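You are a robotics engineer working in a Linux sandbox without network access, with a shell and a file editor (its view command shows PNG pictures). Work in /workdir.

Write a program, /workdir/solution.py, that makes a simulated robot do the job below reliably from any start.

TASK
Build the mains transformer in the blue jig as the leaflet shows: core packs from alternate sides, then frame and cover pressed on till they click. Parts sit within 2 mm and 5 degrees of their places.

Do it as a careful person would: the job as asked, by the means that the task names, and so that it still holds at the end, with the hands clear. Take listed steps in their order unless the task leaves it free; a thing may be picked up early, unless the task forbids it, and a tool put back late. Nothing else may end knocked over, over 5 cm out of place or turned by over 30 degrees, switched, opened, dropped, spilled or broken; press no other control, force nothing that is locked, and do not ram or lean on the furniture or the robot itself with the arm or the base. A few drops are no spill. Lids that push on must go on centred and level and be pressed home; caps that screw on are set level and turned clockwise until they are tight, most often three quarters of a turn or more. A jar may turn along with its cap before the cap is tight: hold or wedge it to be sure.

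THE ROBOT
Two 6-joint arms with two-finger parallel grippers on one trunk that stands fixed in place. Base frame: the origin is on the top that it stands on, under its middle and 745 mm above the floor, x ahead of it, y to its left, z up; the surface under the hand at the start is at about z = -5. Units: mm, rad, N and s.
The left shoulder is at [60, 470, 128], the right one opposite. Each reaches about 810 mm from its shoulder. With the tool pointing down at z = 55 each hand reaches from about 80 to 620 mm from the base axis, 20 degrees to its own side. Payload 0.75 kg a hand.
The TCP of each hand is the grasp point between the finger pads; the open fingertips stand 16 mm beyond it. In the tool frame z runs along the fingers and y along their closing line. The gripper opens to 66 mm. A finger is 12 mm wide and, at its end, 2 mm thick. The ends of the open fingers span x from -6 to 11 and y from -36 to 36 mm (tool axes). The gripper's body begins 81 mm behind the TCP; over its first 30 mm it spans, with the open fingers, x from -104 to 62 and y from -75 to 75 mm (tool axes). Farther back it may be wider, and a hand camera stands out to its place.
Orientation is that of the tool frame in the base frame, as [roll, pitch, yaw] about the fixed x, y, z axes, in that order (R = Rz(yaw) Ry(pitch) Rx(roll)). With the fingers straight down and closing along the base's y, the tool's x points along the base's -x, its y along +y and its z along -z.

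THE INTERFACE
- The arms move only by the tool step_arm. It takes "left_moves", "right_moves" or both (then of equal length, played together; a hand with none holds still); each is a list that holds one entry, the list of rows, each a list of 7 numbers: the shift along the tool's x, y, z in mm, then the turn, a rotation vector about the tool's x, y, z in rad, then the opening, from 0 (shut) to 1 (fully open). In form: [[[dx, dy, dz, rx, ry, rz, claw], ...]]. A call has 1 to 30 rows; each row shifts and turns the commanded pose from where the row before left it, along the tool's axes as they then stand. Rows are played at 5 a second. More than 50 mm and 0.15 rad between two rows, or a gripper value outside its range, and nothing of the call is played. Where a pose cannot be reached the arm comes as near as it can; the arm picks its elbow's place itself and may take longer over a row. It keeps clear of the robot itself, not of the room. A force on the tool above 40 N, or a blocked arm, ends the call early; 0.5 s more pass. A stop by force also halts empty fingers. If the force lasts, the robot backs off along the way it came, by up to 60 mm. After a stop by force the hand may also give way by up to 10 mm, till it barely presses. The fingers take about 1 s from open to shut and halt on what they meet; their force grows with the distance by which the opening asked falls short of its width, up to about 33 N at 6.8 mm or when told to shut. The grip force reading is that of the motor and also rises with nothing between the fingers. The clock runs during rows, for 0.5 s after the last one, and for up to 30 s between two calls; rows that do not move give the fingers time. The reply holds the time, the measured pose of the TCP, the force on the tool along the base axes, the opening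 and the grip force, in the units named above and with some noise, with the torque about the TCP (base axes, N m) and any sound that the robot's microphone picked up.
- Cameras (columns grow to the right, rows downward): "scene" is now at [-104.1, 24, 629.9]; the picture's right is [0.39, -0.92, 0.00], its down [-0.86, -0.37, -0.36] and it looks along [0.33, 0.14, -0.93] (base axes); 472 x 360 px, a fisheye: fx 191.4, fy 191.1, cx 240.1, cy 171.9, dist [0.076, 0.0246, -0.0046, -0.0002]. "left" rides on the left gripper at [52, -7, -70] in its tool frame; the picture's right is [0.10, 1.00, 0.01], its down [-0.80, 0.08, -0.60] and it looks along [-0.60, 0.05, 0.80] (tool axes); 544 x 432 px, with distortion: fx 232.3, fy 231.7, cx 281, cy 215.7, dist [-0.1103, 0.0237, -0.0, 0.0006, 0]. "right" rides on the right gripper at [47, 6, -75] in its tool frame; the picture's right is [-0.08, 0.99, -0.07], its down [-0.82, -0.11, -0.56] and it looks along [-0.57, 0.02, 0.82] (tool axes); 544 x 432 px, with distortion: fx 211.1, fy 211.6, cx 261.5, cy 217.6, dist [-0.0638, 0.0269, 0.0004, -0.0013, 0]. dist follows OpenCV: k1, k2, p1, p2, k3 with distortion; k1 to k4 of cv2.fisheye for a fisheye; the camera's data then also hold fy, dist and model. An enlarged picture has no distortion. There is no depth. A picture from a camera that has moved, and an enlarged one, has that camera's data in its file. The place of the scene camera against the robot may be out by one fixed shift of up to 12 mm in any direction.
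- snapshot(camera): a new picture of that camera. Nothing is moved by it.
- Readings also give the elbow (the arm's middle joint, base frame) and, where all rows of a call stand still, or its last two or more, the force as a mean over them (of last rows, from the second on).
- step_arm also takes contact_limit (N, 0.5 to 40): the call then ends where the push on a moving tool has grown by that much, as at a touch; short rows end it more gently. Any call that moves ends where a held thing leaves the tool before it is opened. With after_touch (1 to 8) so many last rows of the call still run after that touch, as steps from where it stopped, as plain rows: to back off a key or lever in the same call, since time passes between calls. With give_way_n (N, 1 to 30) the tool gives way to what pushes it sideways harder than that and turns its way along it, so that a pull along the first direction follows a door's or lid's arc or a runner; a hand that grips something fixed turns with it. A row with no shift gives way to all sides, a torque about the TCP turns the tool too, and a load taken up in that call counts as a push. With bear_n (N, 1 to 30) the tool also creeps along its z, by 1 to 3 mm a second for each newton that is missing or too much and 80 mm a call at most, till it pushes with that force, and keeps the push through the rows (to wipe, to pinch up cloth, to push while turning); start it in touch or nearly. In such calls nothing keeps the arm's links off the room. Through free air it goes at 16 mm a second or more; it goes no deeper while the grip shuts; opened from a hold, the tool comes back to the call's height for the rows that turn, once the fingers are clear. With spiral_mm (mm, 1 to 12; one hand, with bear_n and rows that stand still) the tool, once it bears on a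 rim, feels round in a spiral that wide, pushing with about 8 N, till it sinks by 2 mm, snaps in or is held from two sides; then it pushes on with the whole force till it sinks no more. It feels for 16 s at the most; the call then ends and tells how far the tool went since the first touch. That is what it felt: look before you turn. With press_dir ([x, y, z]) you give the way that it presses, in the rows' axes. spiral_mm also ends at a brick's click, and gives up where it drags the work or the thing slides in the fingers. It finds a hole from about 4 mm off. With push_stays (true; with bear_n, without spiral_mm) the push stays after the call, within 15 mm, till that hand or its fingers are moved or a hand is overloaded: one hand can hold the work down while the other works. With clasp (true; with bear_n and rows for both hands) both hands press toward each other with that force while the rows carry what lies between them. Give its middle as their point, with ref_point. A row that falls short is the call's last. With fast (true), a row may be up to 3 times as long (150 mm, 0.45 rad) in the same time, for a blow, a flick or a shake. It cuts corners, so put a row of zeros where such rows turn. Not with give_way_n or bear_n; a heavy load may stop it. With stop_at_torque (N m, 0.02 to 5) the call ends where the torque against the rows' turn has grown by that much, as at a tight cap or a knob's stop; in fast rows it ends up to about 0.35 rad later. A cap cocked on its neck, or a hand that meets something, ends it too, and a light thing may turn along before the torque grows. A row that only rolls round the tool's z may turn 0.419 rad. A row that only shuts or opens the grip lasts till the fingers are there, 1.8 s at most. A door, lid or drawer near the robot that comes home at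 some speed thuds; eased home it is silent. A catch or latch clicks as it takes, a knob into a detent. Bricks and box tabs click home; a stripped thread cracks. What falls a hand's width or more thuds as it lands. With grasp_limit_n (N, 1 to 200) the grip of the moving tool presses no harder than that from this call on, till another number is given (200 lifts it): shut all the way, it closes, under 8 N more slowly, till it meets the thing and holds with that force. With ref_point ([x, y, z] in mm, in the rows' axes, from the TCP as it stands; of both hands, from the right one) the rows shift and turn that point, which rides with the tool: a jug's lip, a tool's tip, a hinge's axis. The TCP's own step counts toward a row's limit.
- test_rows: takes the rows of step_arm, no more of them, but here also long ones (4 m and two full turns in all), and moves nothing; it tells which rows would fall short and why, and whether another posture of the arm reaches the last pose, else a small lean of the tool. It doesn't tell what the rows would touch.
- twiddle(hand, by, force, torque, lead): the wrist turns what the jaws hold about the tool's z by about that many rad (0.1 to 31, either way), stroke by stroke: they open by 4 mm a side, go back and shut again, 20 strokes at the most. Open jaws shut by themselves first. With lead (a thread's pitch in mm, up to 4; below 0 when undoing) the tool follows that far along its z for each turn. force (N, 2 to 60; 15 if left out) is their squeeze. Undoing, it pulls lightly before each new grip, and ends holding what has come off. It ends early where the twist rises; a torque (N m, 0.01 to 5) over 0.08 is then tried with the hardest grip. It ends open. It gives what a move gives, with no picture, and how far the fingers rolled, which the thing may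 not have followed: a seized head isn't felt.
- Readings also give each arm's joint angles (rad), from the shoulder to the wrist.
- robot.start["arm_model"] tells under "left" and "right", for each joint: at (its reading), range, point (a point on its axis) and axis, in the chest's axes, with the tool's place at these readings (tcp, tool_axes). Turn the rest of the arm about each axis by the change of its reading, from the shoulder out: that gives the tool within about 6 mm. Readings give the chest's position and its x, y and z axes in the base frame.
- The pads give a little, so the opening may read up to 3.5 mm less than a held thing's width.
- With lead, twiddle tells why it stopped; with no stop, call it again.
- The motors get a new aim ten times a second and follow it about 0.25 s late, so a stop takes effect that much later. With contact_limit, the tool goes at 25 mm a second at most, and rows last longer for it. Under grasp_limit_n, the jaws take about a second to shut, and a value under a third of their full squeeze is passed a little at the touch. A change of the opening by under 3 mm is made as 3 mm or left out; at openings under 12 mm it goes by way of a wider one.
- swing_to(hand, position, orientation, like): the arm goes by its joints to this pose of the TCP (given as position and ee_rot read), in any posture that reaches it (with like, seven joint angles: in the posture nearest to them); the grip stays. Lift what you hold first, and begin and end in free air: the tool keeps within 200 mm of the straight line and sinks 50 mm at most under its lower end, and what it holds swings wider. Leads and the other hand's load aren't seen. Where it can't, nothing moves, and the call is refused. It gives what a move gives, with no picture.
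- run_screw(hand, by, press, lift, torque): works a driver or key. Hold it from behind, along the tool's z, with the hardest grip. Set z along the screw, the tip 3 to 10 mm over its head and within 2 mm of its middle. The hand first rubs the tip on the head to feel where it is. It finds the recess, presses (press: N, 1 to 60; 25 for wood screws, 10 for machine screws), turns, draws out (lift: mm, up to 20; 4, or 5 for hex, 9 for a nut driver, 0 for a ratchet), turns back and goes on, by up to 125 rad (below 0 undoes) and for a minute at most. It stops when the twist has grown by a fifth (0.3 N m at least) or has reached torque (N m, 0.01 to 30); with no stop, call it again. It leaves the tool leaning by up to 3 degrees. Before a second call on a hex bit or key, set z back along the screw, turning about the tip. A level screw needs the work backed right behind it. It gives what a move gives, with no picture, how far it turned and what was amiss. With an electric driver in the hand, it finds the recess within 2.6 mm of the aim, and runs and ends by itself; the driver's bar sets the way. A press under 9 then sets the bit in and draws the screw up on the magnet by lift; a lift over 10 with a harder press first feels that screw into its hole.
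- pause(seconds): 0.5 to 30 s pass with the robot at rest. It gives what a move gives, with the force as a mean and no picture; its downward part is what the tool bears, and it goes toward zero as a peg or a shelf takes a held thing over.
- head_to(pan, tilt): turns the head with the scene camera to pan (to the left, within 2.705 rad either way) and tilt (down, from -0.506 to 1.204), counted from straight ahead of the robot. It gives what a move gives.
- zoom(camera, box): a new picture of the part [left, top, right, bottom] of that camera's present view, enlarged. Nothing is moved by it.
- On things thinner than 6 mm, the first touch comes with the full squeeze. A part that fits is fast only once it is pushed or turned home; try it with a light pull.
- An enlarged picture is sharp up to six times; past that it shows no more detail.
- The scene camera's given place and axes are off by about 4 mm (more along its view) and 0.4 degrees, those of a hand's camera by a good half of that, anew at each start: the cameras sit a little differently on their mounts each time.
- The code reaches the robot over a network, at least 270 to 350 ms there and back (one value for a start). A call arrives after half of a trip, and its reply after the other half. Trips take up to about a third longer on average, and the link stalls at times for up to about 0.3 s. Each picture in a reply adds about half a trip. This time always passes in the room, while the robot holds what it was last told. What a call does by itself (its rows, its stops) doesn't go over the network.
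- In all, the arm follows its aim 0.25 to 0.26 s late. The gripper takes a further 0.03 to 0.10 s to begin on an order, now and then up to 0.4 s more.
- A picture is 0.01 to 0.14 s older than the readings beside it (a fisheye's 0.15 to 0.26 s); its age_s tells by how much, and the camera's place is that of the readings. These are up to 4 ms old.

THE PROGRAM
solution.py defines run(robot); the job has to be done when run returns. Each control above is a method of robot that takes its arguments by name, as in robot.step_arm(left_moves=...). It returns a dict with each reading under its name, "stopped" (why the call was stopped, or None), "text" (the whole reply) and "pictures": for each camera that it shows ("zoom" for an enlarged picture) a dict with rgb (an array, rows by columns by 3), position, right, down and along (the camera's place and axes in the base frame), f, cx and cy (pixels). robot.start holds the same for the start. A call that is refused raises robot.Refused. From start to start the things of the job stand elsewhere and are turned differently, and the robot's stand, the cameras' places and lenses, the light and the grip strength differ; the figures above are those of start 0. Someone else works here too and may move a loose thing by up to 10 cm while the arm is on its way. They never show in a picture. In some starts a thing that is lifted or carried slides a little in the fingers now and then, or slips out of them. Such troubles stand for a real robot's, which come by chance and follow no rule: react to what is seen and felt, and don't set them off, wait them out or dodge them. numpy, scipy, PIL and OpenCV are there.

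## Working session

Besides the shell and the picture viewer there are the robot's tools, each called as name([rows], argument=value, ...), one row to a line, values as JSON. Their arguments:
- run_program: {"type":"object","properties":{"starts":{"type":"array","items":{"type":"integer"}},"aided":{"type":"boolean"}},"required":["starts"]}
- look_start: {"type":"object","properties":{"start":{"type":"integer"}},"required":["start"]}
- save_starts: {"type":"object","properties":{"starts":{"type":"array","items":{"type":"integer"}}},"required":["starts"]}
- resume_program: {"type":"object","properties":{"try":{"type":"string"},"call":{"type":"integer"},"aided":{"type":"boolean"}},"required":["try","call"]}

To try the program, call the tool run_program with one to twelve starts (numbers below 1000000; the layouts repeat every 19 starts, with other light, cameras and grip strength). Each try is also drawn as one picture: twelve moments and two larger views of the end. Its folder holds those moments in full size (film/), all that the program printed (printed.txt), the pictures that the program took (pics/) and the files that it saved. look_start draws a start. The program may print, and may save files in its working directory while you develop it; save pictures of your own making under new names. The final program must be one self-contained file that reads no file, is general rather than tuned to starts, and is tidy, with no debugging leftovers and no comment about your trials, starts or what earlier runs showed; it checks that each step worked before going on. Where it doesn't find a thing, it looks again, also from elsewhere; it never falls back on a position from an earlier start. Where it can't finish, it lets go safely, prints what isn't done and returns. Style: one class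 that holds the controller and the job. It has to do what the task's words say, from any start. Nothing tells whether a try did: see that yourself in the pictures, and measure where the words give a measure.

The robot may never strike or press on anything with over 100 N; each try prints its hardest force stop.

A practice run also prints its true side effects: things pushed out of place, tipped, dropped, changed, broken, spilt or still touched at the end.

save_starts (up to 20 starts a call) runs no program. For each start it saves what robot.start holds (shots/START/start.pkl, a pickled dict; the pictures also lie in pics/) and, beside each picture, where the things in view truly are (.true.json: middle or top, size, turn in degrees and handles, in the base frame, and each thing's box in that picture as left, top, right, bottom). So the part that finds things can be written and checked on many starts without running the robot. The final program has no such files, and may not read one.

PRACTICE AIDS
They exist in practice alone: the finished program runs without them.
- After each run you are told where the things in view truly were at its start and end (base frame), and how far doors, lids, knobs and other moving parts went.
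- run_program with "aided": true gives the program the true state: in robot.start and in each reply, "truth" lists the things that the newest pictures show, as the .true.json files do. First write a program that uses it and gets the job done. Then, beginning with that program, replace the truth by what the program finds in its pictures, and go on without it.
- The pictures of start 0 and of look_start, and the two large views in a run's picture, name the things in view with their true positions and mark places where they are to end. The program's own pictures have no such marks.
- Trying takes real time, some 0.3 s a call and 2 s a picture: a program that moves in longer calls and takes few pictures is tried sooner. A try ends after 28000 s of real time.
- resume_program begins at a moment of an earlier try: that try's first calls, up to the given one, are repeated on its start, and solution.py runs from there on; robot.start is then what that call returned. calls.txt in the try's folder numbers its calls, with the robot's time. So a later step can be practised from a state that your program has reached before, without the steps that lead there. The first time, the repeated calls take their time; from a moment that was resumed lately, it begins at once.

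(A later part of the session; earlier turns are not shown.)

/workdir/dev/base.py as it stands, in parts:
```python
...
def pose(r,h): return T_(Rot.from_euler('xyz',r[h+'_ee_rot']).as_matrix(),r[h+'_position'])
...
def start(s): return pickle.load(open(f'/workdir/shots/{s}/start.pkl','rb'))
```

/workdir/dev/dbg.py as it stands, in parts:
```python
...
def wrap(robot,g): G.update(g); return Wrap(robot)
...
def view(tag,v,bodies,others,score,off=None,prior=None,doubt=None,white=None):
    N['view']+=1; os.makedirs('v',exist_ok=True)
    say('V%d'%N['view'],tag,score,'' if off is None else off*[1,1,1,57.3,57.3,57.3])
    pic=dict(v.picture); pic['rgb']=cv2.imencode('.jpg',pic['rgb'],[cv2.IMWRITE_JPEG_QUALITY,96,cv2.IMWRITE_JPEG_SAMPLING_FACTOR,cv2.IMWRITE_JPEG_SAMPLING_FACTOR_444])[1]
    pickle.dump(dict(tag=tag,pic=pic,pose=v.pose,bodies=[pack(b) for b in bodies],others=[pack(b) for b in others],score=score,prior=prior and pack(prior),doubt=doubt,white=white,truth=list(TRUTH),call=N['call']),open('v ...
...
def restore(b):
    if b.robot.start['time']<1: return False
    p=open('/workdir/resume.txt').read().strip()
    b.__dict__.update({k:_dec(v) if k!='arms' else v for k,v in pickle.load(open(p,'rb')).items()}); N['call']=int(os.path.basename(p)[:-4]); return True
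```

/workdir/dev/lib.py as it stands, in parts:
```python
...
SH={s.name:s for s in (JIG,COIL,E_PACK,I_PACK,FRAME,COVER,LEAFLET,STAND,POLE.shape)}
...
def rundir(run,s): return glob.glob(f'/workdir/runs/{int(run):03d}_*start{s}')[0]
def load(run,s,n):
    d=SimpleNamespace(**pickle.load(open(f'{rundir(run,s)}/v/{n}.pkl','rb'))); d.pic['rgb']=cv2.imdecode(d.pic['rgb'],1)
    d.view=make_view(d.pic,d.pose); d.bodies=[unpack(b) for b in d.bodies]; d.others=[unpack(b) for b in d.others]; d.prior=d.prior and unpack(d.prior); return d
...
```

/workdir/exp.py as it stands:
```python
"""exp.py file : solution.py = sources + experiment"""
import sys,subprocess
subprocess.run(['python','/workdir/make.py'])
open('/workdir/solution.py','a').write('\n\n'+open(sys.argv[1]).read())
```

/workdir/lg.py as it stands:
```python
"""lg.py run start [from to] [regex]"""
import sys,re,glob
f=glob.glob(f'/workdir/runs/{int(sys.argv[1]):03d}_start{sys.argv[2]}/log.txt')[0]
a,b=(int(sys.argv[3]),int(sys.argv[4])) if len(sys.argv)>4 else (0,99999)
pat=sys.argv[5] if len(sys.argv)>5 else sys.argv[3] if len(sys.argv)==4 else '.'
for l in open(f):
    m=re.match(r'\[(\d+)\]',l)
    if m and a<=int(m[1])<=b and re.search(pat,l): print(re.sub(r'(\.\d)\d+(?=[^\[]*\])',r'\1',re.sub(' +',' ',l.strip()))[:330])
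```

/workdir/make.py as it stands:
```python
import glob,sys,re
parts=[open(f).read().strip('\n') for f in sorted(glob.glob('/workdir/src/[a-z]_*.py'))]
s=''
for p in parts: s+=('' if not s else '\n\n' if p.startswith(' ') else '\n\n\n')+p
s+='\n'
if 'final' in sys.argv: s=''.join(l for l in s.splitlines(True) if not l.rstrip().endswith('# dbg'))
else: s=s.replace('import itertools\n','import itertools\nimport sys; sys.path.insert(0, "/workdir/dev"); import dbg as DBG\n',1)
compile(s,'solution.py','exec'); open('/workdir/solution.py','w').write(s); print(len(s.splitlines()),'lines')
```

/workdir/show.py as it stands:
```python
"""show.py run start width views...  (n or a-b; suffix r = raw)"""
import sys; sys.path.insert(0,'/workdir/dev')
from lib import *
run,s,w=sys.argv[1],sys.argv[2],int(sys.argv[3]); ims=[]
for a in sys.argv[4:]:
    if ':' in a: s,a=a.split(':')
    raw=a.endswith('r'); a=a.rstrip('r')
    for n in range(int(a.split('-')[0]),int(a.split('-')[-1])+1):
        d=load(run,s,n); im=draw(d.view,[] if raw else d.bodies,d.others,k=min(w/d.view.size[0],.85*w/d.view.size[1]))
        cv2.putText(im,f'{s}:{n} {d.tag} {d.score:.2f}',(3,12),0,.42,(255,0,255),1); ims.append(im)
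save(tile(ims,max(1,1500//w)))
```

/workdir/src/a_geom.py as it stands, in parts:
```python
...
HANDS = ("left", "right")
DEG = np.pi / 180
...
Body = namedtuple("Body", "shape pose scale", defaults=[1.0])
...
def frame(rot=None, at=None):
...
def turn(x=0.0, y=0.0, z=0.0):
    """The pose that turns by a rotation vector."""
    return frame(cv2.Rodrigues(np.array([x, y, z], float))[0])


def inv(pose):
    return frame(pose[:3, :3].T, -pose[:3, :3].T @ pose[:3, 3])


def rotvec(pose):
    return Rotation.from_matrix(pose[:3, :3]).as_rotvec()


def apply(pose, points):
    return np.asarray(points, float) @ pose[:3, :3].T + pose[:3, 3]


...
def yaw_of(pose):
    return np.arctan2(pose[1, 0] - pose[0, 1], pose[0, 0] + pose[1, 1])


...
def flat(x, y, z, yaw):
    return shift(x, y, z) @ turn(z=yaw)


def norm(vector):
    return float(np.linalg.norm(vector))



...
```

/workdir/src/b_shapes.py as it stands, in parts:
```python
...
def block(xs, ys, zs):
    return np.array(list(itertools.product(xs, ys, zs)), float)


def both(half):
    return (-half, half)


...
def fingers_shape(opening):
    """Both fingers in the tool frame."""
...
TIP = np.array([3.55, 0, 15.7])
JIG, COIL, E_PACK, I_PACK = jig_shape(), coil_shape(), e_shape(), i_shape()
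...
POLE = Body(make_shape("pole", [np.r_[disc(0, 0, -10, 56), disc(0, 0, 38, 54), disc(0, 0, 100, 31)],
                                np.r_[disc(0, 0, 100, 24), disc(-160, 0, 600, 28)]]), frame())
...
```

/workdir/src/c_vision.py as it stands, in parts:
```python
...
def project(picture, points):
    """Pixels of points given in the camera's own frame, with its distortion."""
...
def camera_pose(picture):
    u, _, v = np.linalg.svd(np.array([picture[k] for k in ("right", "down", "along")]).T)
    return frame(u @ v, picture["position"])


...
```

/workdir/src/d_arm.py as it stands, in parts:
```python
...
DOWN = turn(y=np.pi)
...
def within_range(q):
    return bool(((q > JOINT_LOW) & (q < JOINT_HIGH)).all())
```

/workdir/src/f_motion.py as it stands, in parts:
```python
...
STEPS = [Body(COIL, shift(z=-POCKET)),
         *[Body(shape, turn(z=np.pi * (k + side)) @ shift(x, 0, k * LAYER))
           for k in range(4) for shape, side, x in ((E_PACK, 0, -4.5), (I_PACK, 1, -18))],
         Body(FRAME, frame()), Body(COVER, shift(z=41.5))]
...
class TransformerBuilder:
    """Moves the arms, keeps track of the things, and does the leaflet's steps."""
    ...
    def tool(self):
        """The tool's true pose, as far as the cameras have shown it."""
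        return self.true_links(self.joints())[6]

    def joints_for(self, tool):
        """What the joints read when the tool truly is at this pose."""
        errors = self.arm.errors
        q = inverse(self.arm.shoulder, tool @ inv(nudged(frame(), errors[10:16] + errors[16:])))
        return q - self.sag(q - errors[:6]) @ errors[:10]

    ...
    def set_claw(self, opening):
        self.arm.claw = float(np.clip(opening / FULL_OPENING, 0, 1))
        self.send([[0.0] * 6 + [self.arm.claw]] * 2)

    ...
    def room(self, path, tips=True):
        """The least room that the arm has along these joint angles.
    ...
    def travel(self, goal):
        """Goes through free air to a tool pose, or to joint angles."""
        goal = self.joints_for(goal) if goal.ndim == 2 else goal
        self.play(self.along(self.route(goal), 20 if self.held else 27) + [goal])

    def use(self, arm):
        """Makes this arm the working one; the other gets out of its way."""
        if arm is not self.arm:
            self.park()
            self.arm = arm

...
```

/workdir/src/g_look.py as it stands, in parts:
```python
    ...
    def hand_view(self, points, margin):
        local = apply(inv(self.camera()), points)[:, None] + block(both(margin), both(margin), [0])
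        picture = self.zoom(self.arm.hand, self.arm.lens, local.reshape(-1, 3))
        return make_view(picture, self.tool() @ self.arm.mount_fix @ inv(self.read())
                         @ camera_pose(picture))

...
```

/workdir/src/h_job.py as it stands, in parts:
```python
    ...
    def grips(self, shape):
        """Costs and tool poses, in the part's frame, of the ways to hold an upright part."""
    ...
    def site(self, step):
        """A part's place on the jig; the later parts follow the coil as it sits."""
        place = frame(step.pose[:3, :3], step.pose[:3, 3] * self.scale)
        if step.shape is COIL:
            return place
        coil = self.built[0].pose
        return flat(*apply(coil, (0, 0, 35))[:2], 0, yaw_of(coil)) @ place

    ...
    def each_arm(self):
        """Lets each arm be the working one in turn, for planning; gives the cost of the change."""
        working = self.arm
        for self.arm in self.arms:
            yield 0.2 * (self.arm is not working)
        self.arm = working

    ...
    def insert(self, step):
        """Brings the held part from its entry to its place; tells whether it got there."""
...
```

View /workdir/runs/029_start6/film.png

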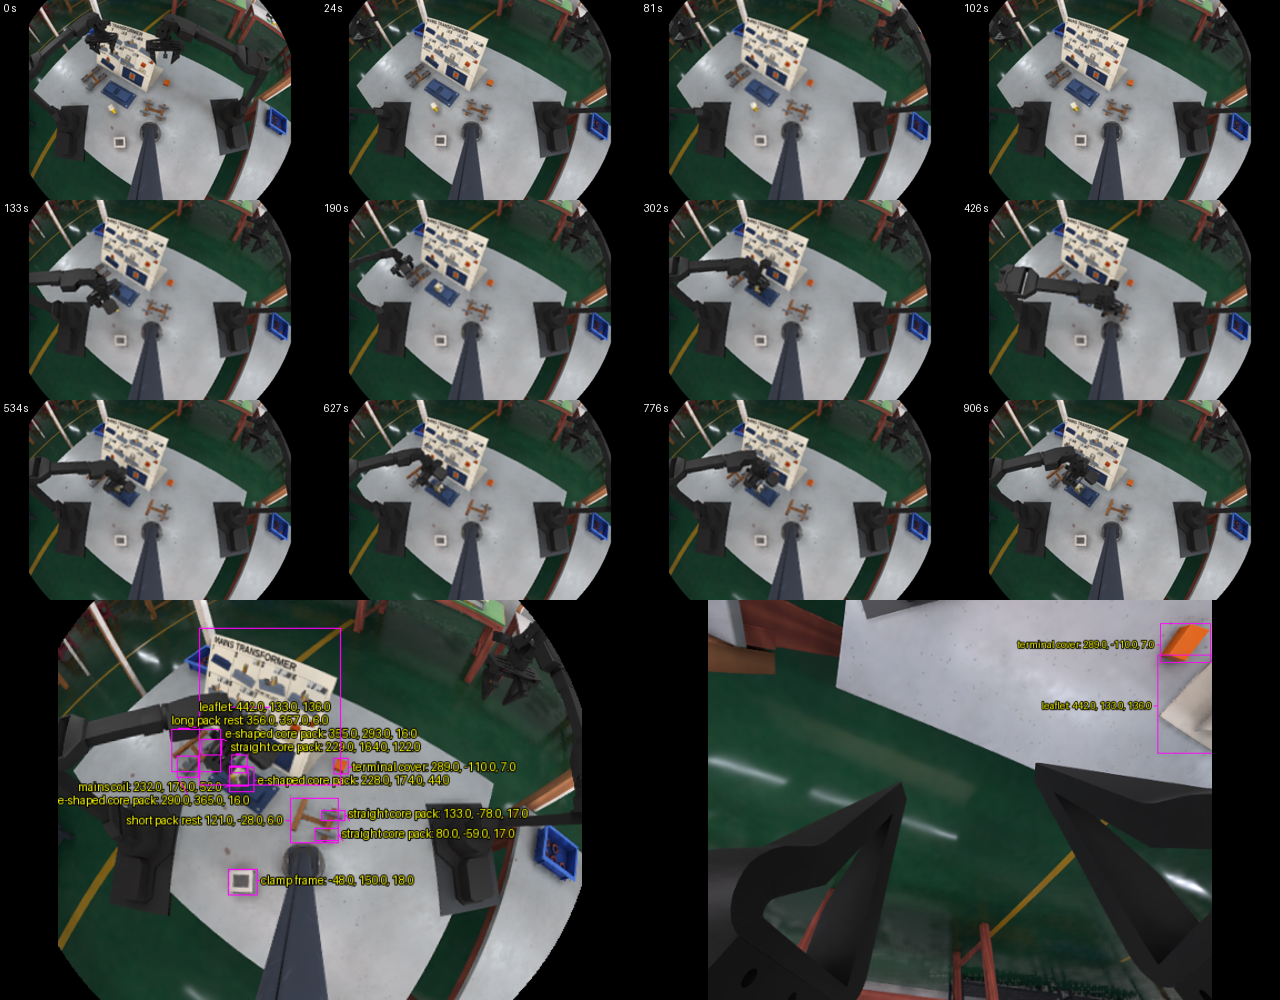

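```bash
cd /workdir && python lg.py 29 6 224 345 | grep -v CHECK | cut -c1-120
```

```text
[224] closed 57.000 58.056 29.800 [ 0.1 -1.9 0.6]
[226] V81 match I pack 0.972 [ 0.1 -0.0 -0.7 -1.0 -2.2 0.1]
[227] TXT step_arm ['stopped in row 5 (left hand): the held thing left the tool; the commanded pose is now the measured 
[227] MISHAP stopped in row 5 (left hand): the held thing left the tool; the commanded pose is now the measured one
[231] V82 scan 1.070
[231] found I pack 0.997 [112.7 26.6 12.3 ] -23.338 [-0. -0. 1.]
[231] plan 0.000 left [112.7 26.6 12.3 ] [-1. 0. -0.] 39 None
[234] V83 match I pack 0.927 [ 0.8 0. 0.7 -0.0 0.0 0.0]
[237] V84 match I pack 0.932 [ 0.0 -0.1 -0.2 -0.1 -0.0 0.0]
[244] settle 6 [-0.3 0.1 -1.0 -0.1 0.1 0.0] None
[245] settle 0 [-0.1 0.3 -0.2 -0.1 0.0 0.0] None
[246] closed 57.000 58.055 29.500 [0.0 0.6 0.3]
[248] V85 match I pack 0.967 [ 0.3 -0.1 0.0 -1.0 -2.1 0.1]
[250] V86 match I pack 0.950 [ 0.0 0.0 -0.3 1.1 -0.5 0.0]
[251] V87 match jig 0.914 [-0.1 -0.1 -0.2 -0.3 -0.1 -0.0]
[252] settle 0 [-0.7 0.0 0.9 0.3 -0.5 -0.0] None
[253] V88 match I pack 0.514 [-0.5 -0.8 1.2 -0.0 0.1 -0.1]
[253] V89 match I pack 0.771 [ 2.1 2.5 9.6 -9.4 6.3 -0.0]
[254] V90 match jig 0.940 [ 0.0 0.1 0.0 -0.1 -0.0 0.0]
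[263] settle 7 [-0.7 -1.1 0.3 -0.2 -0.2 0.0] None
[263] lower 0.000 [-2.7 -0.0 11.4 -0.3 0.0 -0.0] [2.3, 1.5, -0.9]
[264] lower 0.250 [-2.8 1.2 10.0 0.0 0.1 0.0] [1.5, 4.9, 10.8]
[265] lower 0.575 [-2.8 1.1 10.1 0.1 0.2 0.0] [1.9, 4.1, 0.2]
[266] lower 0.997 [-2.8 1.2 10.2 0.2 0.3 0.1] [1.5, 4.3, 0.7]
[267] lower 1.547 [-2.7 1.1 10.2 0.2 0.3 0.1] [2.7, 3.8, 1.1]
[268] lower 2.261 [-2.7 1.2 10.0 0.0 0.0 0.0] [1.0, 2.9, 3.4]
[269] MISHAP the I pack would not go home
[273] V91 match I pack 0.691 [-0.2 0.0 -0.3 0.2 0.1 0.0]
[273] V92 match I pack 0.654 [-0.5 -0.5 -1.1 -1.7 1.4 0.0]
[273] V93 match I pack 0.764 [ -0.3 -0.5 -20.0 23.3 -15.4 0.3]
[274] V94 match jig 0.905 [-0.3 0.1 0.0 -0.2 -0.1 -0.0]
[278] settle 3 [ 1.0 1.1 0.4 0. -0.2 0.1] None
[279] V95 match I pack 0.497 [-0.2 -0.5 -0.4 -0.9 0.4 -0.0]
[279] V96 match I pack 0.652 [ 2.3 3.1 -6.4 3.4 -2.7 0.3]
[279] V97 match I pack 0.473 [-1.4 -2.5 -3.2 0.3 -0.4 -0.1]
[280] V98 match jig 0.886 [-0.1 -0.1 -0.2 -0.0 0.0 0.0]
[285] settle 4 [ 0.3 0.0 0.2 -0.1 0.0 0.0] None
[285] lower 0.000 [-1.1 -0.3 11.5 -0.0 0.1 -0.0] [1.3, 0.1, -0.9]
[286] lower 0.000 [ 0.6 -0.1 6.8 -0.1 0.0 -0.2] [1.6, -0.6, 2.9]
[287] lower 0.000 [ 0.4 0.4 1.8 0.0 0.0 -0.1] [1.1, -0.1, 2.4]
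[288] lower 0.250 [ 0.3 0.5 -0.4 0.0 0.1 0.0] [0.6, -0.4, 1.9]
[288] settle 0 [-0.2 0.6 0.4 -0.0 0.1 -0.0] (0, 0, -0.3)
[289] V99 match I pack 0.716 [ 2.7 1.8 -4.1 -3.4 2.6 0.1]
[289] V100 match I pack 0.580 [-0.4 -0.3 0.6 0.8 -0.4 0.0]
[289] V101 match I pack 0.540 [-0.8 -0.9 0.5 -1.7 1.1 -0.0]
[290] V102 match jig 0.939 [ 0.1 -0.0 -0.2 0.1 0.0 0.0]
[290] seen [-2.7 1.8 -4.4 -0.1 -4.1 0.2 ]
[290] lower 0.000 [-2.7 1.8 -4.4 -0.1 -4.1 0.2 ] [0.6, -0.4, 1.9]
[291] settle 1 [ 0.0 -0.0 0.9 0.0 0.0 -0.3] (0, 0, -0.3)
[292] V103 match I pack 0.718 [ 0.6 2.2 -3.0 -3.0 1.9 0.0]
[292] V104 match I pack 0.712 [ 0.5 1.9 -3.3 -2.9 1.9 0.0]
[292] V105 match I pack 0.427 [-12.6 -18.2 14.4 16.6 -11.3 0.1]
[293] V106 match jig 0.868 [-0.1 -0.2 0.0 -0.0 0.0 -0. ]
[293] seen [-2.2 -0.7 -4.0 0.1 -3.6 0.3]
[293] lower 0.000 [-2.2 -0.7 -4.0 0.1 -3.6 0.3] [1.9, 0.1, -2.9]
[299] settle 5 [-1.5 -1.2 0.2 0.0 0.4 -0.6] (0, 0, -0.3)
[300] V107 match I pack 0.705 [-1.0 0.2 -1.6 0.1 -0.3 -0.3]
[300] V108 match I pack 0.976 [-1.4 -2.2 -5.5 0.1 -0.3 -0.3]
[301] V109 match jig 0.908 [-0.0 -0.1 0.1 -0.0 0.0 0.0]
[301] seen [ 0.8 0.5 -5.8 0.6 0.5 0.3]
[301] MISHAP the I pack would not go home
[305] V110 match I pack 0.417 [ 0.7 0.2 1.2 2.6 -2.2 -0.4]
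[305] V111 match I pack 0.716 [ 2.1 4.4 -13.0 -4.0 2.0 -0.2]
[305] V112 match I pack 0.680 [ 1.3 0.2 -22.0 -2.1 1.6 -0.4]
[306] V113 match jig 0.849 [ 0.1 0.2 0.0 -0.0 0.0 0.0]
[307] settle 0 [ 0.1 0.4 0.3 0.0 0.0 -0.0] None
[308] V114 match I pack 0.594 [ 1.4 3.7 3.6 0.9 -0.7 -0.1]
[308] V115 match I pack 0.540 [ 2.4 4.7 1.6 -3.6 2.2 -0.3 ]
[308] V116 match I pack 0.434 [ 1.0 3.1 -0.2 13.2 -8.4 -0.3]
[309] V117 match jig 0.842 [ 0.0 0.3 0. -0.2 -0.0 0. ]
[314] settle 4 [-0.3 -0.3 0. -0.1 0.3 -0.2] None
[314] lower 0.000 [-1.8 0.1 11.8 0.2 0.2 0.2] [1.4, 0.4, -1.2]
[315] lower 0.000 [-0.1 0.5 7.2 0.1 0.2 0.0] [1.4, -1.0, 2.3]
[316] lower 0.000 [ 0.9 0.9 3.4 0.2 -0.0 -0.1] [-0.2, -0.3, 2.4]
[317] lower 0.250 [ 1.4 2.0 2.4 0.5 -0.2 -0.2] [0.0, -1.4, 8.0]
[318] lower 0.575 [ 0.2 0.3 2.5 0.0 -0.1 0.1 ] [-2.0, 2.1, 0.0]
[319] lower 0.997 [ 0.8 0.2 2.5 0.0 -0.2 0.2] [-1.5, 0.5, 0.7]
[320] lower 1.547 [ 0.9 0.4 2.7 0.1 -0.2 0.2] [1.1, -1.6, 0.1]
[321] lower 2.261 [ 0.9 0.9 2.7 0.2 -0.2 0.0] [1.1, -1.6, 0.6]
[322] MISHAP the I pack would not go home
[326] V118 match I pack 0.580 [ 1.7 -0.9 -0.5 4.7 -2.8 -0.1]
[326] V119 match I pack 0.638 [ 3.9 6.3 -8.4 -2.7 1.9 -0.2]
[326] V120 match I pack 0.623 [ 3.6 6.2 -9.0 -3.0 1.8 -0.2]
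[327] V121 match jig 0.796 [ 0.3 0.4 -0.0 -0.2 -0.0 -0.0]
[328] settle 0 [ 0.6 0.5 -0.2 0.2 0.0 -0.1] None
[329] V122 match I pack 0.631 [ 1.3 3.1 1.3 -1.3 0.9 -0.2]
[329] V123 match I pack 0.631 [ 1.3 2.4 5.4 -0.0 -0.1 -0.3 ]
[329] V124 match I pack 0.631 [ 1.2 2.4 5.3 0.0 -0.1 -0.3 ]
[330] V125 match jig 0.816 [ 0.0 0.2 -0.0 -0.2 -0.0 0.0]
[334] settle 3 [-0.4 0.1 -0.1 -0.1 0.2 -0.0] None
[334] lower 0.000 [-1.5 0.4 12.0 0.1 0.3 0.0] [-0.9, 0.1, -0.4]
[335] lower 0.000 [-0.6 0.9 8.0 0.1 0.1 -0.0] [1.3, -0.9, 2.6]
[336] lower 0.000 [-0.0 0.5 3.9 0.1 0.0 -0.0] [0.1, -0.8, 1.6]
[337] lower 0.250 [ 0.4 1.3 1.3 0.2 -0.0 -0.0] [1.1, -0.5, 6.0]
[338] lower 0.575 [ 0.4 0.9 1.3 0.1 -0.0 0.0] [0.6, -0.4, -0.1]
[339] lower 0.997 [0.3 0.8 1.4 0.1 0.0 0.1] [-0.1, -0.9, 1.0]
[340] lower 1.547 [ 0.3 0.4 1.6 0.1 0.0 -0.1] [-0.1, -1.4, 0.4]
[341] lower 2.261 [0.4 0.8 1.6 0.2 0.0 0.0] [1.5, -2.5, 1.8]
[342] MISHAP the I pack would not go home
```

```bash
cd /workdir && python show.py 29 6 500 85 86 88 89 91 108
```

```text
(no output)
```

View /workdir/pics/m.png

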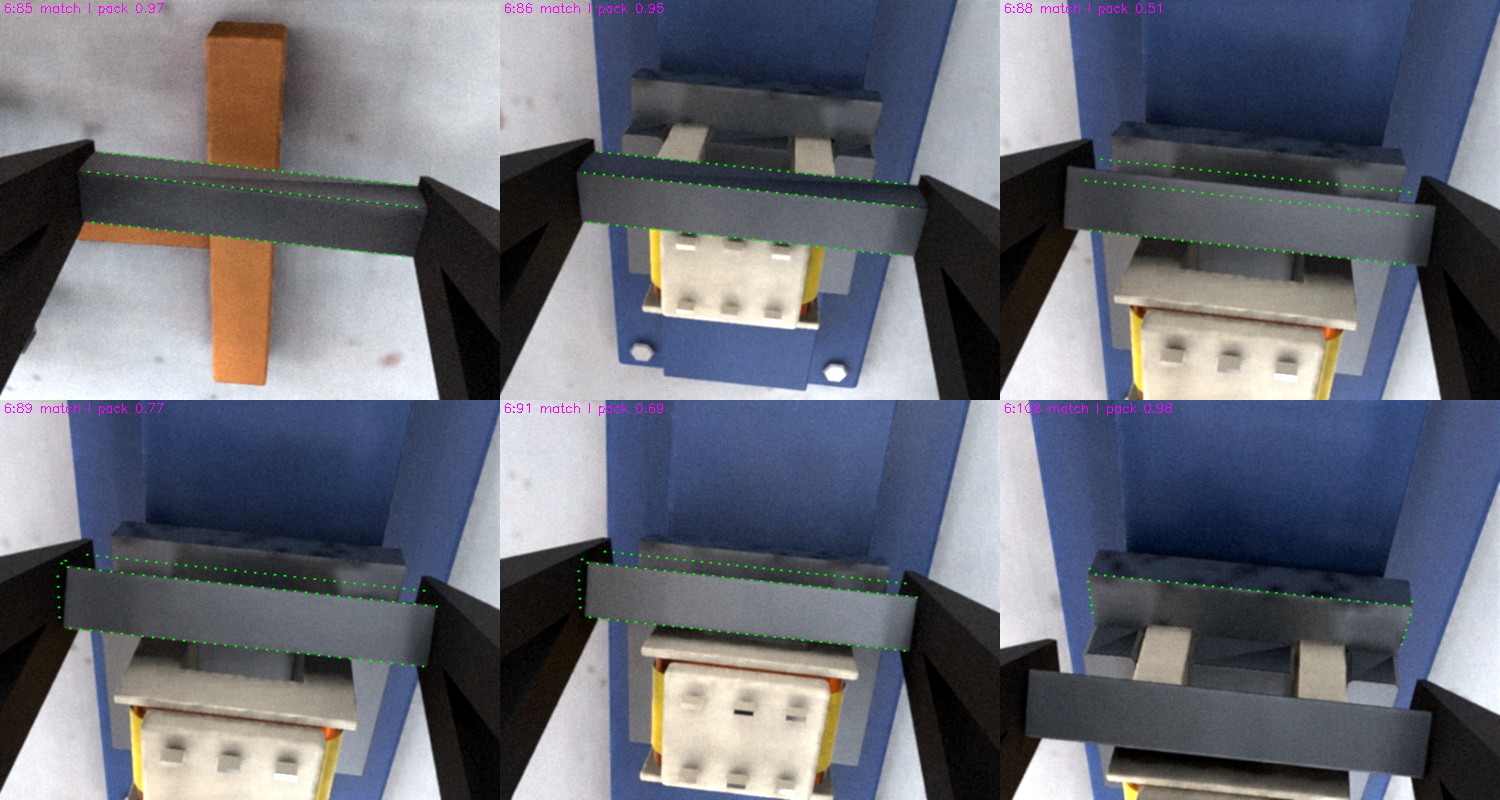

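```bash
cd /workdir && cat >> dev/lib.py <<'EOF'
def builder(run,s,call=None):
    """a builder restored from a checkpoint (the last one by default), without a robot"""
    fs=sorted(glob.glob(rundir(run,s)+'/ck/*.pkl'),key=lambda f:int(os.path.basename(f)[:-4]))
    f=fs[-1] if call is None else fs[0] if call==0 else rundir(run,s)+f'/ck/{call}.pkl'
    def dec(x):
        if isinstance(x,tuple) and len(x)==4 and isinstance(x[0],str) and x[0]=='BODY': return Body(SH[x[1]],x[2],x[3])
        return [dec(y) for y in x] if isinstance(x,list) else x
    b=TransformerBuilder.__new__(TransformerBuilder); b.__dict__.update({k:dec(v) for k,v in pickle.load(open(f,'rb')).items()}); return b
EOF
cat dev/base.py | head -40; cat > /tmp/a.py <<'EOF'
import sys; sys.path.insert(0,'/workdir/dev')
from lib import *
for s in (0,1):
    b=builder(29,s); step=STEPS[len(b.built)]; print(s,step.shape.name,b.jig.pose[:3,3],yaw_of(b.jig.pose)/DEG,[(p.shape.name,p.pose[:3,3].round(),round(yaw_of(p.pose)/DEG)) for p in b.loose],len(b.free_spots),b.fixtures[-1].pose[:3,3],yaw_of(b.fixtures[-1].pose)/DEG)
    place, entry = b.jig.pose @ b.site(step), b.jig.pose @ b.entry(step)
    for ch in b.each_arm():
        for c,g in list(b.grips(step.shape)):
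            if step.shape is E_PACK and abs(apply(g,TIP)[0]+1.5)>1: continue
            q=b.joints_for(place@g); q2=b.joints_for(entry@g); print(b.arm.hand,g[:3,0],q,within_range(q),round(b.room([q],False)),round(b.room([q2],False)))
EOF
python /tmp/a.py
```

```text
import numpy as np, cv2, pickle, json
from scipy.spatial.transform import Rotation as Rot
def T_(R=None,p=None):
    T=np.eye(4)
    if R is not None: T[:3,:3]=R
    if p is not None: T[:3,3]=p
    return T
def inv(T): return T_(T[:3,:3].T,-T[:3,:3].T@T[:3,3])
def rv(v): return Rot.from_rotvec(v).as_matrix()
def Rz(a): return rv([0,0,a])
def Ry(a): return rv([0,a,0])
def Rx(a): return rv([a,0,0])
def log(R): return Rot.from_matrix(R[:3,:3]).as_rotvec()
def ap(T,P): return np.asarray(P,float)@T[:3,:3].T+T[:3,3]
DOWN=np.diag([-1.,1,-1])
def camT(pic):
    R=np.array([pic['right'],pic['down'],pic['along']],float).T
    u,_,v=np.linalg.svd(R)
    return T_(u@v,pic['position'])
def proj_cam(pic,P):
    P=np.asarray(P,float); x,y,z=P[...,0],P[...,1],P[...,2]
    m=pic.get('model'); fy=pic.get('fy',pic['f'])
    if m=='fisheye':
        k=pic['dist']; r=np.hypot(x,y)+1e-9; t=np.arctan2(r,z); t2=t*t
        d=t*(1+t2*(k[0]+t2*(k[1]+t2*(k[2]+t2*k[3]))))/r
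        a,b=x*d,y*d
    else:
        z=np.maximum(z,1e-3); a,b=x/z,y/z
        if m is not None:
            k=pic['dist']; r2=a*a+b*b; s=1+r2*(k[0]+r2*(k[1]+r2*k[4]))
            a,b=a*s+2*k[2]*a*b+k[3]*(r2+2*a*a),b*s+k[2]*(r2+2*b*b)+2*k[3]*a*b
    return np.stack([pic['f']*a+pic['cx'],fy*b+pic['cy']],-1)
def proj(pic,P): return proj_cam(pic,ap(inv(camT(pic)),P))
def rays_cam(pic,uv):
    uv=np.asarray(uv,float).reshape(-1,1,2); m=pic.get('model')
    K=np.array([[pic['f'],0,pic['cx']],[0,pic.get('fy',pic['f']),pic['cy']],[0,0,1]])
    if m=='fisheye': n=cv2.fisheye.undistortPoints(uv,K,np.array(pic['dist']))
    else: n=cv2.undistortPoints(uv,K,np.array(pic['dist']) if m else None)
    n=n.reshape(-1,2); return np.c_[n,np.ones(len(n))]
def onplane(pic,uv,z):
0 I pack [105.59 -24.55  24.58] 45.25047572445929 [('cover', array([242., 413.,  -5.]), 56), ('frame', array([ 125., -188.,   -4.]), 32), ('I pack', array([ 155., -183.,   -4.]), 32)] 36 [-118.     48.36   -5.13] 39.333333333333336
left [-1.  0. -0.] [-1.51  0.6   1.23 -0.    1.28 -2.32] True 13 17
left [-0.98  0.   -0.2 ] [-1.57  0.72  1.03  0.14  1.51 -2.39] True 9 12
left [-0.98  0.    0.2 ] [-1.44  0.51  1.4  -0.18  1.08 -2.18] True 17 20
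left [-0.93  0.   -0.37] [-1.61  0.86  0.8   0.26  1.73 -2.41] True 5 8
left [-0.93  0.    0.37] [-1.38  0.46  1.54 -0.38  0.94 -2.  ] True 22 25
left [ 1. -0. -0.] [-1.52  0.62  1.19  0.    1.31  0.81] True 10 13
left [ 0.98 -0.   -0.2 ] [-1.45  0.53  1.37 -0.17  1.11  0.94] True 14 18
left [ 0.98 -0.    0.2 ] [-1.58  0.75  0.98  0.14  1.54  0.74] True 6 9
left [ 0.93 -0.   -0.37] [-1.39  0.47  1.5  -0.37  0.96  1.12] True 18 21
left [ 0.93 -0.    0.37] [-1.62  0.9   0.74  0.26  1.77  0.73] True 1 4
right [-1.  0. -0.] [ 1.5   0.37  1.63 -0.02  1.13  0.68] True 13 17
right [-0.98  0.   -0.2 ] [ 1.57  0.28  1.78 -0.19  0.93  0.84] True 9 12
right [-0.98  0.    0.2 ] [1.44 0.48 1.47 0.1  1.35 0.59] True 17 20
right [-0.93  0.   -0.37] [ 1.64  0.22  1.9  -0.42  0.78  1.06] True 4 6
right [-0.93  0.    0.37] [1.4  0.59 1.31 0.18 1.54 0.54] True 22 25
right [ 1. -0. -0.] [ 1.51  0.35  1.65 -0.03  1.12 -2.45] True 10 13
right [ 0.98 -0.   -0.2 ] [ 1.45  0.46  1.49  0.09  1.34 -2.55] True 14 18
right [ 0.98 -0.    0.2 ] [ 1.58  0.27  1.8  -0.2   0.92 -2.29] True 6 9
right [ 0.93 -0.   -0.37] [ 1.41  0.57  1.34  0.18  1.54 -2.59] True 18 21
right [ 0.93 -0.    0.37] [ 1.65  0.21  1.92 -0.43  0.77 -2.06] True 0 4
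1 E pack [97.24 43.52 31.33] 91.860918422655 [('E pack', array([ 88., 313.,  14.]), -179), ('cover', array([226.,  -5.,  -0.]), -41), ('E pack', array([  4., 217.,  14.]), -49), ('frame', array([168., 303.,   1.]), -81), ('E pack', array([ 90., 229.,   0.]), -140), ('E pack', array([ 16., 310.,   1.]), 3), ('I pack', array([ 158., -205.,   14.]), -50), ('I pack', array([  58., -195.,   14.]), 55), ('I pack', array([  82., -152.,   14.]), -78), ('I pack', array([210., 318.,   0.]), 9)] 25 [-161.09   32.67   -0.51] 94.0
left [-1.  0. -0.] [-1.5   0.37  1.68  0.02  1.05 -3.08] False 8 0
left [-0.98  0.   -0.2 ] [-1.5   0.5   1.47  0.03  1.33 -3.09] False 4 1
left [-0.98  0.    0.2 ] [-1.49  0.26  1.87  0.    0.77 -3.07] False 13 2
left [-0.93  0.   -0.37] [-1.51  0.64  1.26  0.04  1.58 -3.09] False 1 3
left [-0.93  0.    0.37] [-1.49  0.18  2.04 -0.03  0.51 -3.03] False 18 2
left [ 1. -0. -0.] [-1.5   0.4   1.63  0.02  1.07  0.06] True 4 0
left [ 0.98 -0.   -0.2 ] [-1.49  0.28  1.83  0.01  0.79  0.07] True 9 0
left [ 0.98 -0.    0.2 ] [-1.51  0.53  1.42  0.03  1.35  0.05] True 2 2
left [ 0.93 -0.   -0.37] [-1.49  0.19  2.   -0.02  0.53  0.1 ] True 14 2
left [ 0.93 -0.    0.37] [-1.51  0.67  1.21  0.04  1.6   0.05] True -1 4
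right [-1.  0. -0.] [ 1.48  0.63  1.23  0.04  1.27 -0.14] True 11 2
right [-0.98  0.   -0.2 ] [ 1.47  0.49  1.49  0.07  0.96 -0.16] True 6 1
right [-0.98  0.    0.2 ] [ 1.49  0.81  0.92  0.02  1.61 -0.13] True 16 3
right [-0.93  0.   -0.37] [ 1.46  0.4   1.68  0.11  0.68 -0.21] True 3 3
right [-0.93  0.    0.37] [ 1.5   1.07  0.47  0.    1.98 -0.13] False 20 4
right [ 1. -0. -0.] [1.48 0.61 1.27 0.04 1.25 3.  ] False 6 0
right [ 0.98 -0.   -0.2 ] [1.49 0.78 0.97 0.02 1.58 3.01] False 12 2
right [ 0.98 -0.    0.2 ] [1.47 0.48 1.52 0.07 0.94 2.97] False 4 2
right [ 0.93 -0.   -0.37] [1.5  1.01 0.57 0.   1.93 3.01] False 17 4
right [ 0.93 -0.    0.37] [1.46 0.39 1.71 0.12 0.66 2.93] False 1 4
```

```bash
cd /workdir && ls runs/029_start1/pics | head -50 | tr '\n' ' '; ls shots/0/pics; cat > /tmp/a.py <<'EOF'
import sys; sys.path.insert(0,'/workdir/dev')
from lib import *
c=[]
for s in range(39):
    st=start(s)
    for h in HANDS:
        p=st['pictures'][h]; L=apply(inv(camera_pose(p)),[(0,0,20),(-10,0,140)]); uv=project(p,L)
        if (L[:,2]>50).all() and (uv>10).all() and (uv<(534,422)).all(): c.append((round(norm(L[0])),s,h,np.round(p['position']),uv.round()))
for x in sorted(c,key=lambda x:x[0]): print(x)
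EOF
python /tmp/a.py | head -30
```

```text
000_left.json 000_left.png 000_right.json 000_right.png 000_scene.json 000_scene.png 007_scene.json 007_scene.png 008_zoom.json 008_zoom.png 010_scene.json 010_scene.png 013_zoom.json 013_zoom.png 014_zoom.json 014_zoom.png 017_zoom.json 017_zoom.png 021_zoom.json 021_zoom.png 025_zoom.json 025_zoom.png 031_zoom.json 031_zoom.png 032_zoom.json 032_zoom.png 035_zoom.json 035_zoom.png 039_zoom.json 039_zoom.png 043_zoom.json 043_zoom.png 049_scene.json 049_scene.png 050_zoom.json 050_zoom.png 051_zoom.json 051_zoom.png 054_scene.json 054_scene.png 055_zoom.json 055_zoom.png 057_scene.json 057_scene.png 058_zoom.json 058_zoom.png 059_zoom.json 059_zoom.png 062_scene.json 062_scene.png 000_left.json
000_left.png
000_left.true.json
000_right.json
000_right.png
000_right.true.json
000_scene.json
000_scene.png
000_scene.true.json
```

```bash
cd /workdir && ls runs/029_start1/ck runs/029_start5/ck; cat dev/x3.py | head -20; cat > dev/x4.py <<'EOF'
def run(robot):
    import pickle
    robot = DBG.wrap(robot, globals())
    b = TransformerBuilder(robot); DBG.restore(b)
    L, R = b.arms
    def shot(tag, pts, bodies):
        v = b.hand_view(np.array(pts, float), 10); DBG.view(tag, v, bodies, (), 0)
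    def probe(tool, to, tag):
        rows, pose = [], b.arm.command
        for k in range(30):
            g = frame(at=np.multiply(to, k)) @ tool
            s = inv(pose) @ g; rows.append([*s[:3, 3], *rotvec(s), b.arm.claw]); pose = g
        r = robot._r.test_rows(**{b.arm.hand + '_moves': [rows]}); DBG.say(tag, r['text'][:300].replace('\n', ' '))
    b.use(R); b.set_claw(66)
    for yaw in (0, 90):
        b.travel(flat(150, -120, 110, yaw * DEG + 0.3) @ DOWN)
        for z in (20, 50, 90):
            for dy in (0, 45):
                probe(flat(130, 0, z, (yaw + dy) * DEG) @ DOWN, (-3, 0, 0), f'yaw {yaw+dy} z {z}')
    b.travel(flat(0, -140, 40, 90 * DEG) @ DOWN @ turn(y=-0.3))
    shot('pole', block(both(70), [0], (0, 130)), [POLE])
    b.travel(flat(0, -190, 90, 90 * DEG) @ DOWN @ turn(y=-0.5))
    shot('pole', block(both(90), [0], (0, 220)), [POLE])
    b.travel(flat(300, -130, 100, 90 * DEG) @ DOWN @ turn(y=-0.5))
    for yaw in (0, -90, -180):
        b.arm = L; b.set_claw(66); b.travel(flat(300, 90, 40, yaw * DEG) @ DOWN); t = b.tool(); DBG.say('tool', t.round(4).tolist())
        b.arm = R; shot('hand', apply(t, block(both(110), both(90), (20, -200))), [Body(fingers_shape(66), t)])
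EOF
python exp.py dev/x4.py; ls runs/029_start1/ck | sort -n | head -1
```

```text
runs/029_start1/ck:
103.pkl
63.pkl
77.pkl

runs/029_start5/ck:
60.pkl
70.pkl
71.pkl
82.pkl
def run(robot):
    robot=DBG.wrap(robot,globals()); b=TransformerBuilder(robot); DBG.restore(b)
    b.overview(0.0)
    b.rise(40); w=b.arm
    for b.arm in b.arms: b.reset_command()
    b.arm=w
    def look(tag):
        for yaw in (0,np.pi,np.pi/2):
            T=b.jig.pose@flat(0,0,75,yaw)@DOWN@shift(18,0,0)@frame(at=-TIP)
            if not b.can_be_at(T): continue
            b.travel(T); b.watch(); v=b.hand_view(np.concatenate([corners(x) for x in b.assembly()]),8)
            for k in (0,7,8): DBG.say(tag,k,b.measure(k,v)*DBG.U)
        DBG.truth('', b.jig.pose[:3, 3])
    T=[T for T in (b.jig.pose@flat(0,0,3,y)@DOWN@frame(at=-TIP) for y in (np.pi/2,-np.pi/2)) if b.can_be_at(T,-6)][0]
    b.set_claw(66); b.travel(shift(z=55)@T); b.watch(); b.settle(shift(z=36)@T,1,2); b.glide(T); b.settle(T,.5,1)
    b.set_claw(0); DBG.say('squeezed',b.opening(),b.miss(T)*DBG.U); b.watch(); b.set_claw(66); b.rise(55)
    look('after')
    DBG.checkpoint(b,'squared')
    for step in STEPS[9:]:
        b.fetch(step); DBG.checkpoint(b,'held'); b.put(step); DBG.checkpoint(b,'put')
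1751 lines
63.pkl
```

```bash
cd /workdir && sed -i 's/flat(300, 90, 40/flat(300, 110, 50/; s/flat(0, -140, 40/flat(0, -140, 55/' dev/x4.py && python exp.py dev/x4.py && echo /workdir/runs/029_start1/ck/63.pkl > resume.txt
```

```text
1751 lines
```

resume_program(try="029_start1", call=63, aided=true)

```text
start 1: the program crashed; ended at 171 s after 24 calls; force stops 0; side effects: none; picture: runs/030_start1/film.png
truly, at the start (base frame, mm): mains coil middle [265.0, 99.0, 29.0], turned 98.0 degrees; e-shaped core pack middle [96.0, 307.0, 18.0], turned -179.0 degrees; straight core pack middle [64.0, -188.0, 17.0], turned 55.0 degrees; e-shaped core pack middle [20.0, 302.0, 18.0], turned 3.0 degrees; straight core pack middle [138.0, -239.0, 17.0], turned 55.0 degrees; e-shaped core pack middle [92.0, 222.0, 18.0], turned -141.0 degrees; straight core pack middle [88.0, -146.0, 17.0], turned -80.0 degrees; e-shaped core pack middle [11.0, 215.0, 18.0], turned -50.0 degrees; straight core pack middle [162.0, -199.0, 17.0], turned -51.0 degrees; clamp frame middle [176.0, 298.0, 19.0], turned 99.0 degrees; terminal cover middle [231.0, -1.0, 8.0], turned -41.0 degrees; short pack rest middle [118.0, -189.0, 6.0], turned -35.0 degrees; long pack rest middle [55.0, 261.0, 7.0], turned -179.0 degrees
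truly, at the end (base frame, mm): mains coil middle [265.0, 99.0, 29.0], turned 98.0 degrees; e-shaped core pack middle [96.0, 307.0, 18.0], turned -179.0 degrees; straight core pack middle [64.0, -188.0, 17.0], turned 55.0 degrees; e-shaped core pack middle [20.0, 302.0, 18.0], turned 3.0 degrees; straight core pack middle [138.0, -239.0, 17.0], turned 55.0 degrees; e-shaped core pack middle [92.0, 222.0, 18.0], turned -141.0 degrees; straight core pack middle [88.0, -146.0, 17.0], turned -80.0 degrees; e-shaped core pack middle [11.0, 215.0, 18.0], turned -50.0 degrees; straight core pack middle [162.0, -199.0, 17.0], turned -51.0 degrees; clamp frame middle [176.0, 298.0, 19.0], turned 99.0 degrees; terminal cover middle [231.0, -1.0, 8.0], turned -41.0 degrees; short pack rest middle [118.0, -189.0, 6.0], turned -35.0 degrees; long pack rest middle [55.0, 261.0, 7.0], turned -179.0 degrees
Traceback (most recent call last):
  File "solution.py", line 1779, in run
    b.arm = L; b.set_claw(66); b.travel(flat(300, 110, 50, yaw * DEG) @ DOWN); t = b.tool(); DBG.say('tool', t.round(4).tolist())
                               ~~~~~~~~^^^^^^^^^^^^^^^^^^^^^^^^^^^^^^^^^^^^^^
  File "solution.py", line 1028, in travel
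    self.play(self.along(self.route(goal), 20 if self.held else 27) + [goal])
                         ~~~~~~~~~~^^^^^^
  File "solution.py", line 1014, in route
    raise RuntimeError("there is no free way for the arm")
RuntimeError: there is no free way for the arm
```

```bash
cd /workdir && cut -c1-330 runs/030_start1/log.txt; python show.py 30 1 740 1-4
```

```text
[65] yaw 0 z 20 right hand would fall short: row 17, 18, 19, 20, 21, 22, 23, 24, 25, 26, 27, 28, 29, 30 (row 17: the arm would meet the robot's body; short by 3.0 mm and 0.0 rad; no clear posture reaches the last pose from here)
[65] yaw 45 z 20 right hand would fall short: row 14, 15, 16, 17, 18, 19, 20, 21, 22, 23, 24, 25, 26, 27, 28, 29, 30 (row 14: the arm would meet the robot's body; short by 5.0 mm and 0.0 rad; no clear posture reaches the last pose from here)
[65] yaw 0 z 50 right hand would fall short: row 23, 24, 25, 26, 27, 28, 29, 30 (row 23: the arm would meet the robot's body; short by 5.0 mm and 0.0 rad; no clear posture reaches the last pose from here)
[65] yaw 45 z 50 right hand would fall short: row 18, 19, 20, 21, 22, 23, 24, 25, 26, 27, 28, 29, 30 (row 18: the arm would meet the robot's body; short by 5.0 mm and 0.0 rad; no clear posture reaches the last pose from here)
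[65] yaw 0 z 90 right hand would fall short: row 27, 28, 29, 30 (row 27: the arm would meet the robot's body; short by 4.0 mm and 0.0 rad; no clear posture reaches the last pose from here; it does with the tool turned by [-0.192, 0.192, 0.0] rad about the base axes)
[65] yaw 45 z 90 right hand would fall short: row 25, 26, 27, 28, 29, 30 (row 25: the arm would meet the robot's body; short by 5.0 mm and 0.0 rad; no clear posture reaches the last pose from here)
[66] yaw 90 z 20 right hand would fall short: row 11, 12, 13, 14, 15, 16, 17, 18, 19, 20, 21, 22, 23, 24, 25, 26, 27, 28, 29, 30 (row 11: the arm would meet the robot's body; short by 5.0 mm and 0.0 rad; no clear posture reaches the last pose from here)
[66] yaw 135 z 20 right hand would fall short: row 14, 15, 16, 17, 18, 19, 20, 21, 22, 23, 24, 25, 26, 27, 28, 29, 30 (row 14: the arm would meet the robot's body; short by 6.0 mm and 0.0 rad; no clear posture reaches the last pose from here)
[66] yaw 90 z 50 right hand would fall short: row 15, 16, 17, 18, 19, 20, 21, 22, 23, 24, 25, 26, 27, 28, 29, 30 (row 15: the arm would meet the robot's body; short by 6.0 mm and 0.0 rad; no clear posture reaches the last pose from here)
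[66] yaw 135 z 50 right hand would fall short: row 19, 20, 21, 22, 23, 24, 25, 26, 27, 28, 29, 30 (row 19: the arm would meet the robot's body; short by 3.0 mm and 0.0 rad; no clear posture reaches the last pose from here)
[66] yaw 90 z 90 right hand would fall short: row 21, 22, 23, 24, 25, 26, 27, 28, 29, 30 (row 21: the arm would meet the robot's body; short by 5.0 mm and 0.0 rad; no clear posture reaches the last pose from here)
[66] yaw 135 z 90 right hand would fall short: row 26, 27, 28, 29, 30 (row 26: the arm would meet the robot's body; short by 3.0 mm and 0.0 rad; no clear posture reaches the last pose from here)
[68] V1 pole 0 
[70] V2 pole 0 
[73] tool [[-0.9999, -0.0015, 0.0119, 303.5087], [-0.0016, 0.9999, -0.0103, 107.5911], [-0.0119, -0.0104, -0.9999, 56.9551], [0.0, 0.0, 0.0, 1.0]]
[74] V3 hand 0 Traceback (most recent call last):
  File "/workdir/show.py", line 9, in <module>
    d=load(run,s,n); im=draw(d.view,[] if raw else d.bodies,d.others,k=min(w/d.view.size[0],.85*w/d.view.size[1]))
  File "/workdir/dev/lib.py", line 20, in load
    d=SimpleNamespace(**pickle.load(open(f'{rundir(run,s)}/v/{n}.pkl','rb'))); d.pic['rgb']=cv2.imdecode(d.pic['rgb'],1)
                                    ~~~~^^^^^^^^^^^^^^^^^^^^^^^^^^^^^^^^^^^
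FileNotFoundError: [Errno 2] No such file or directory: '/workdir/runs/030_start1/v/4.pkl'
```

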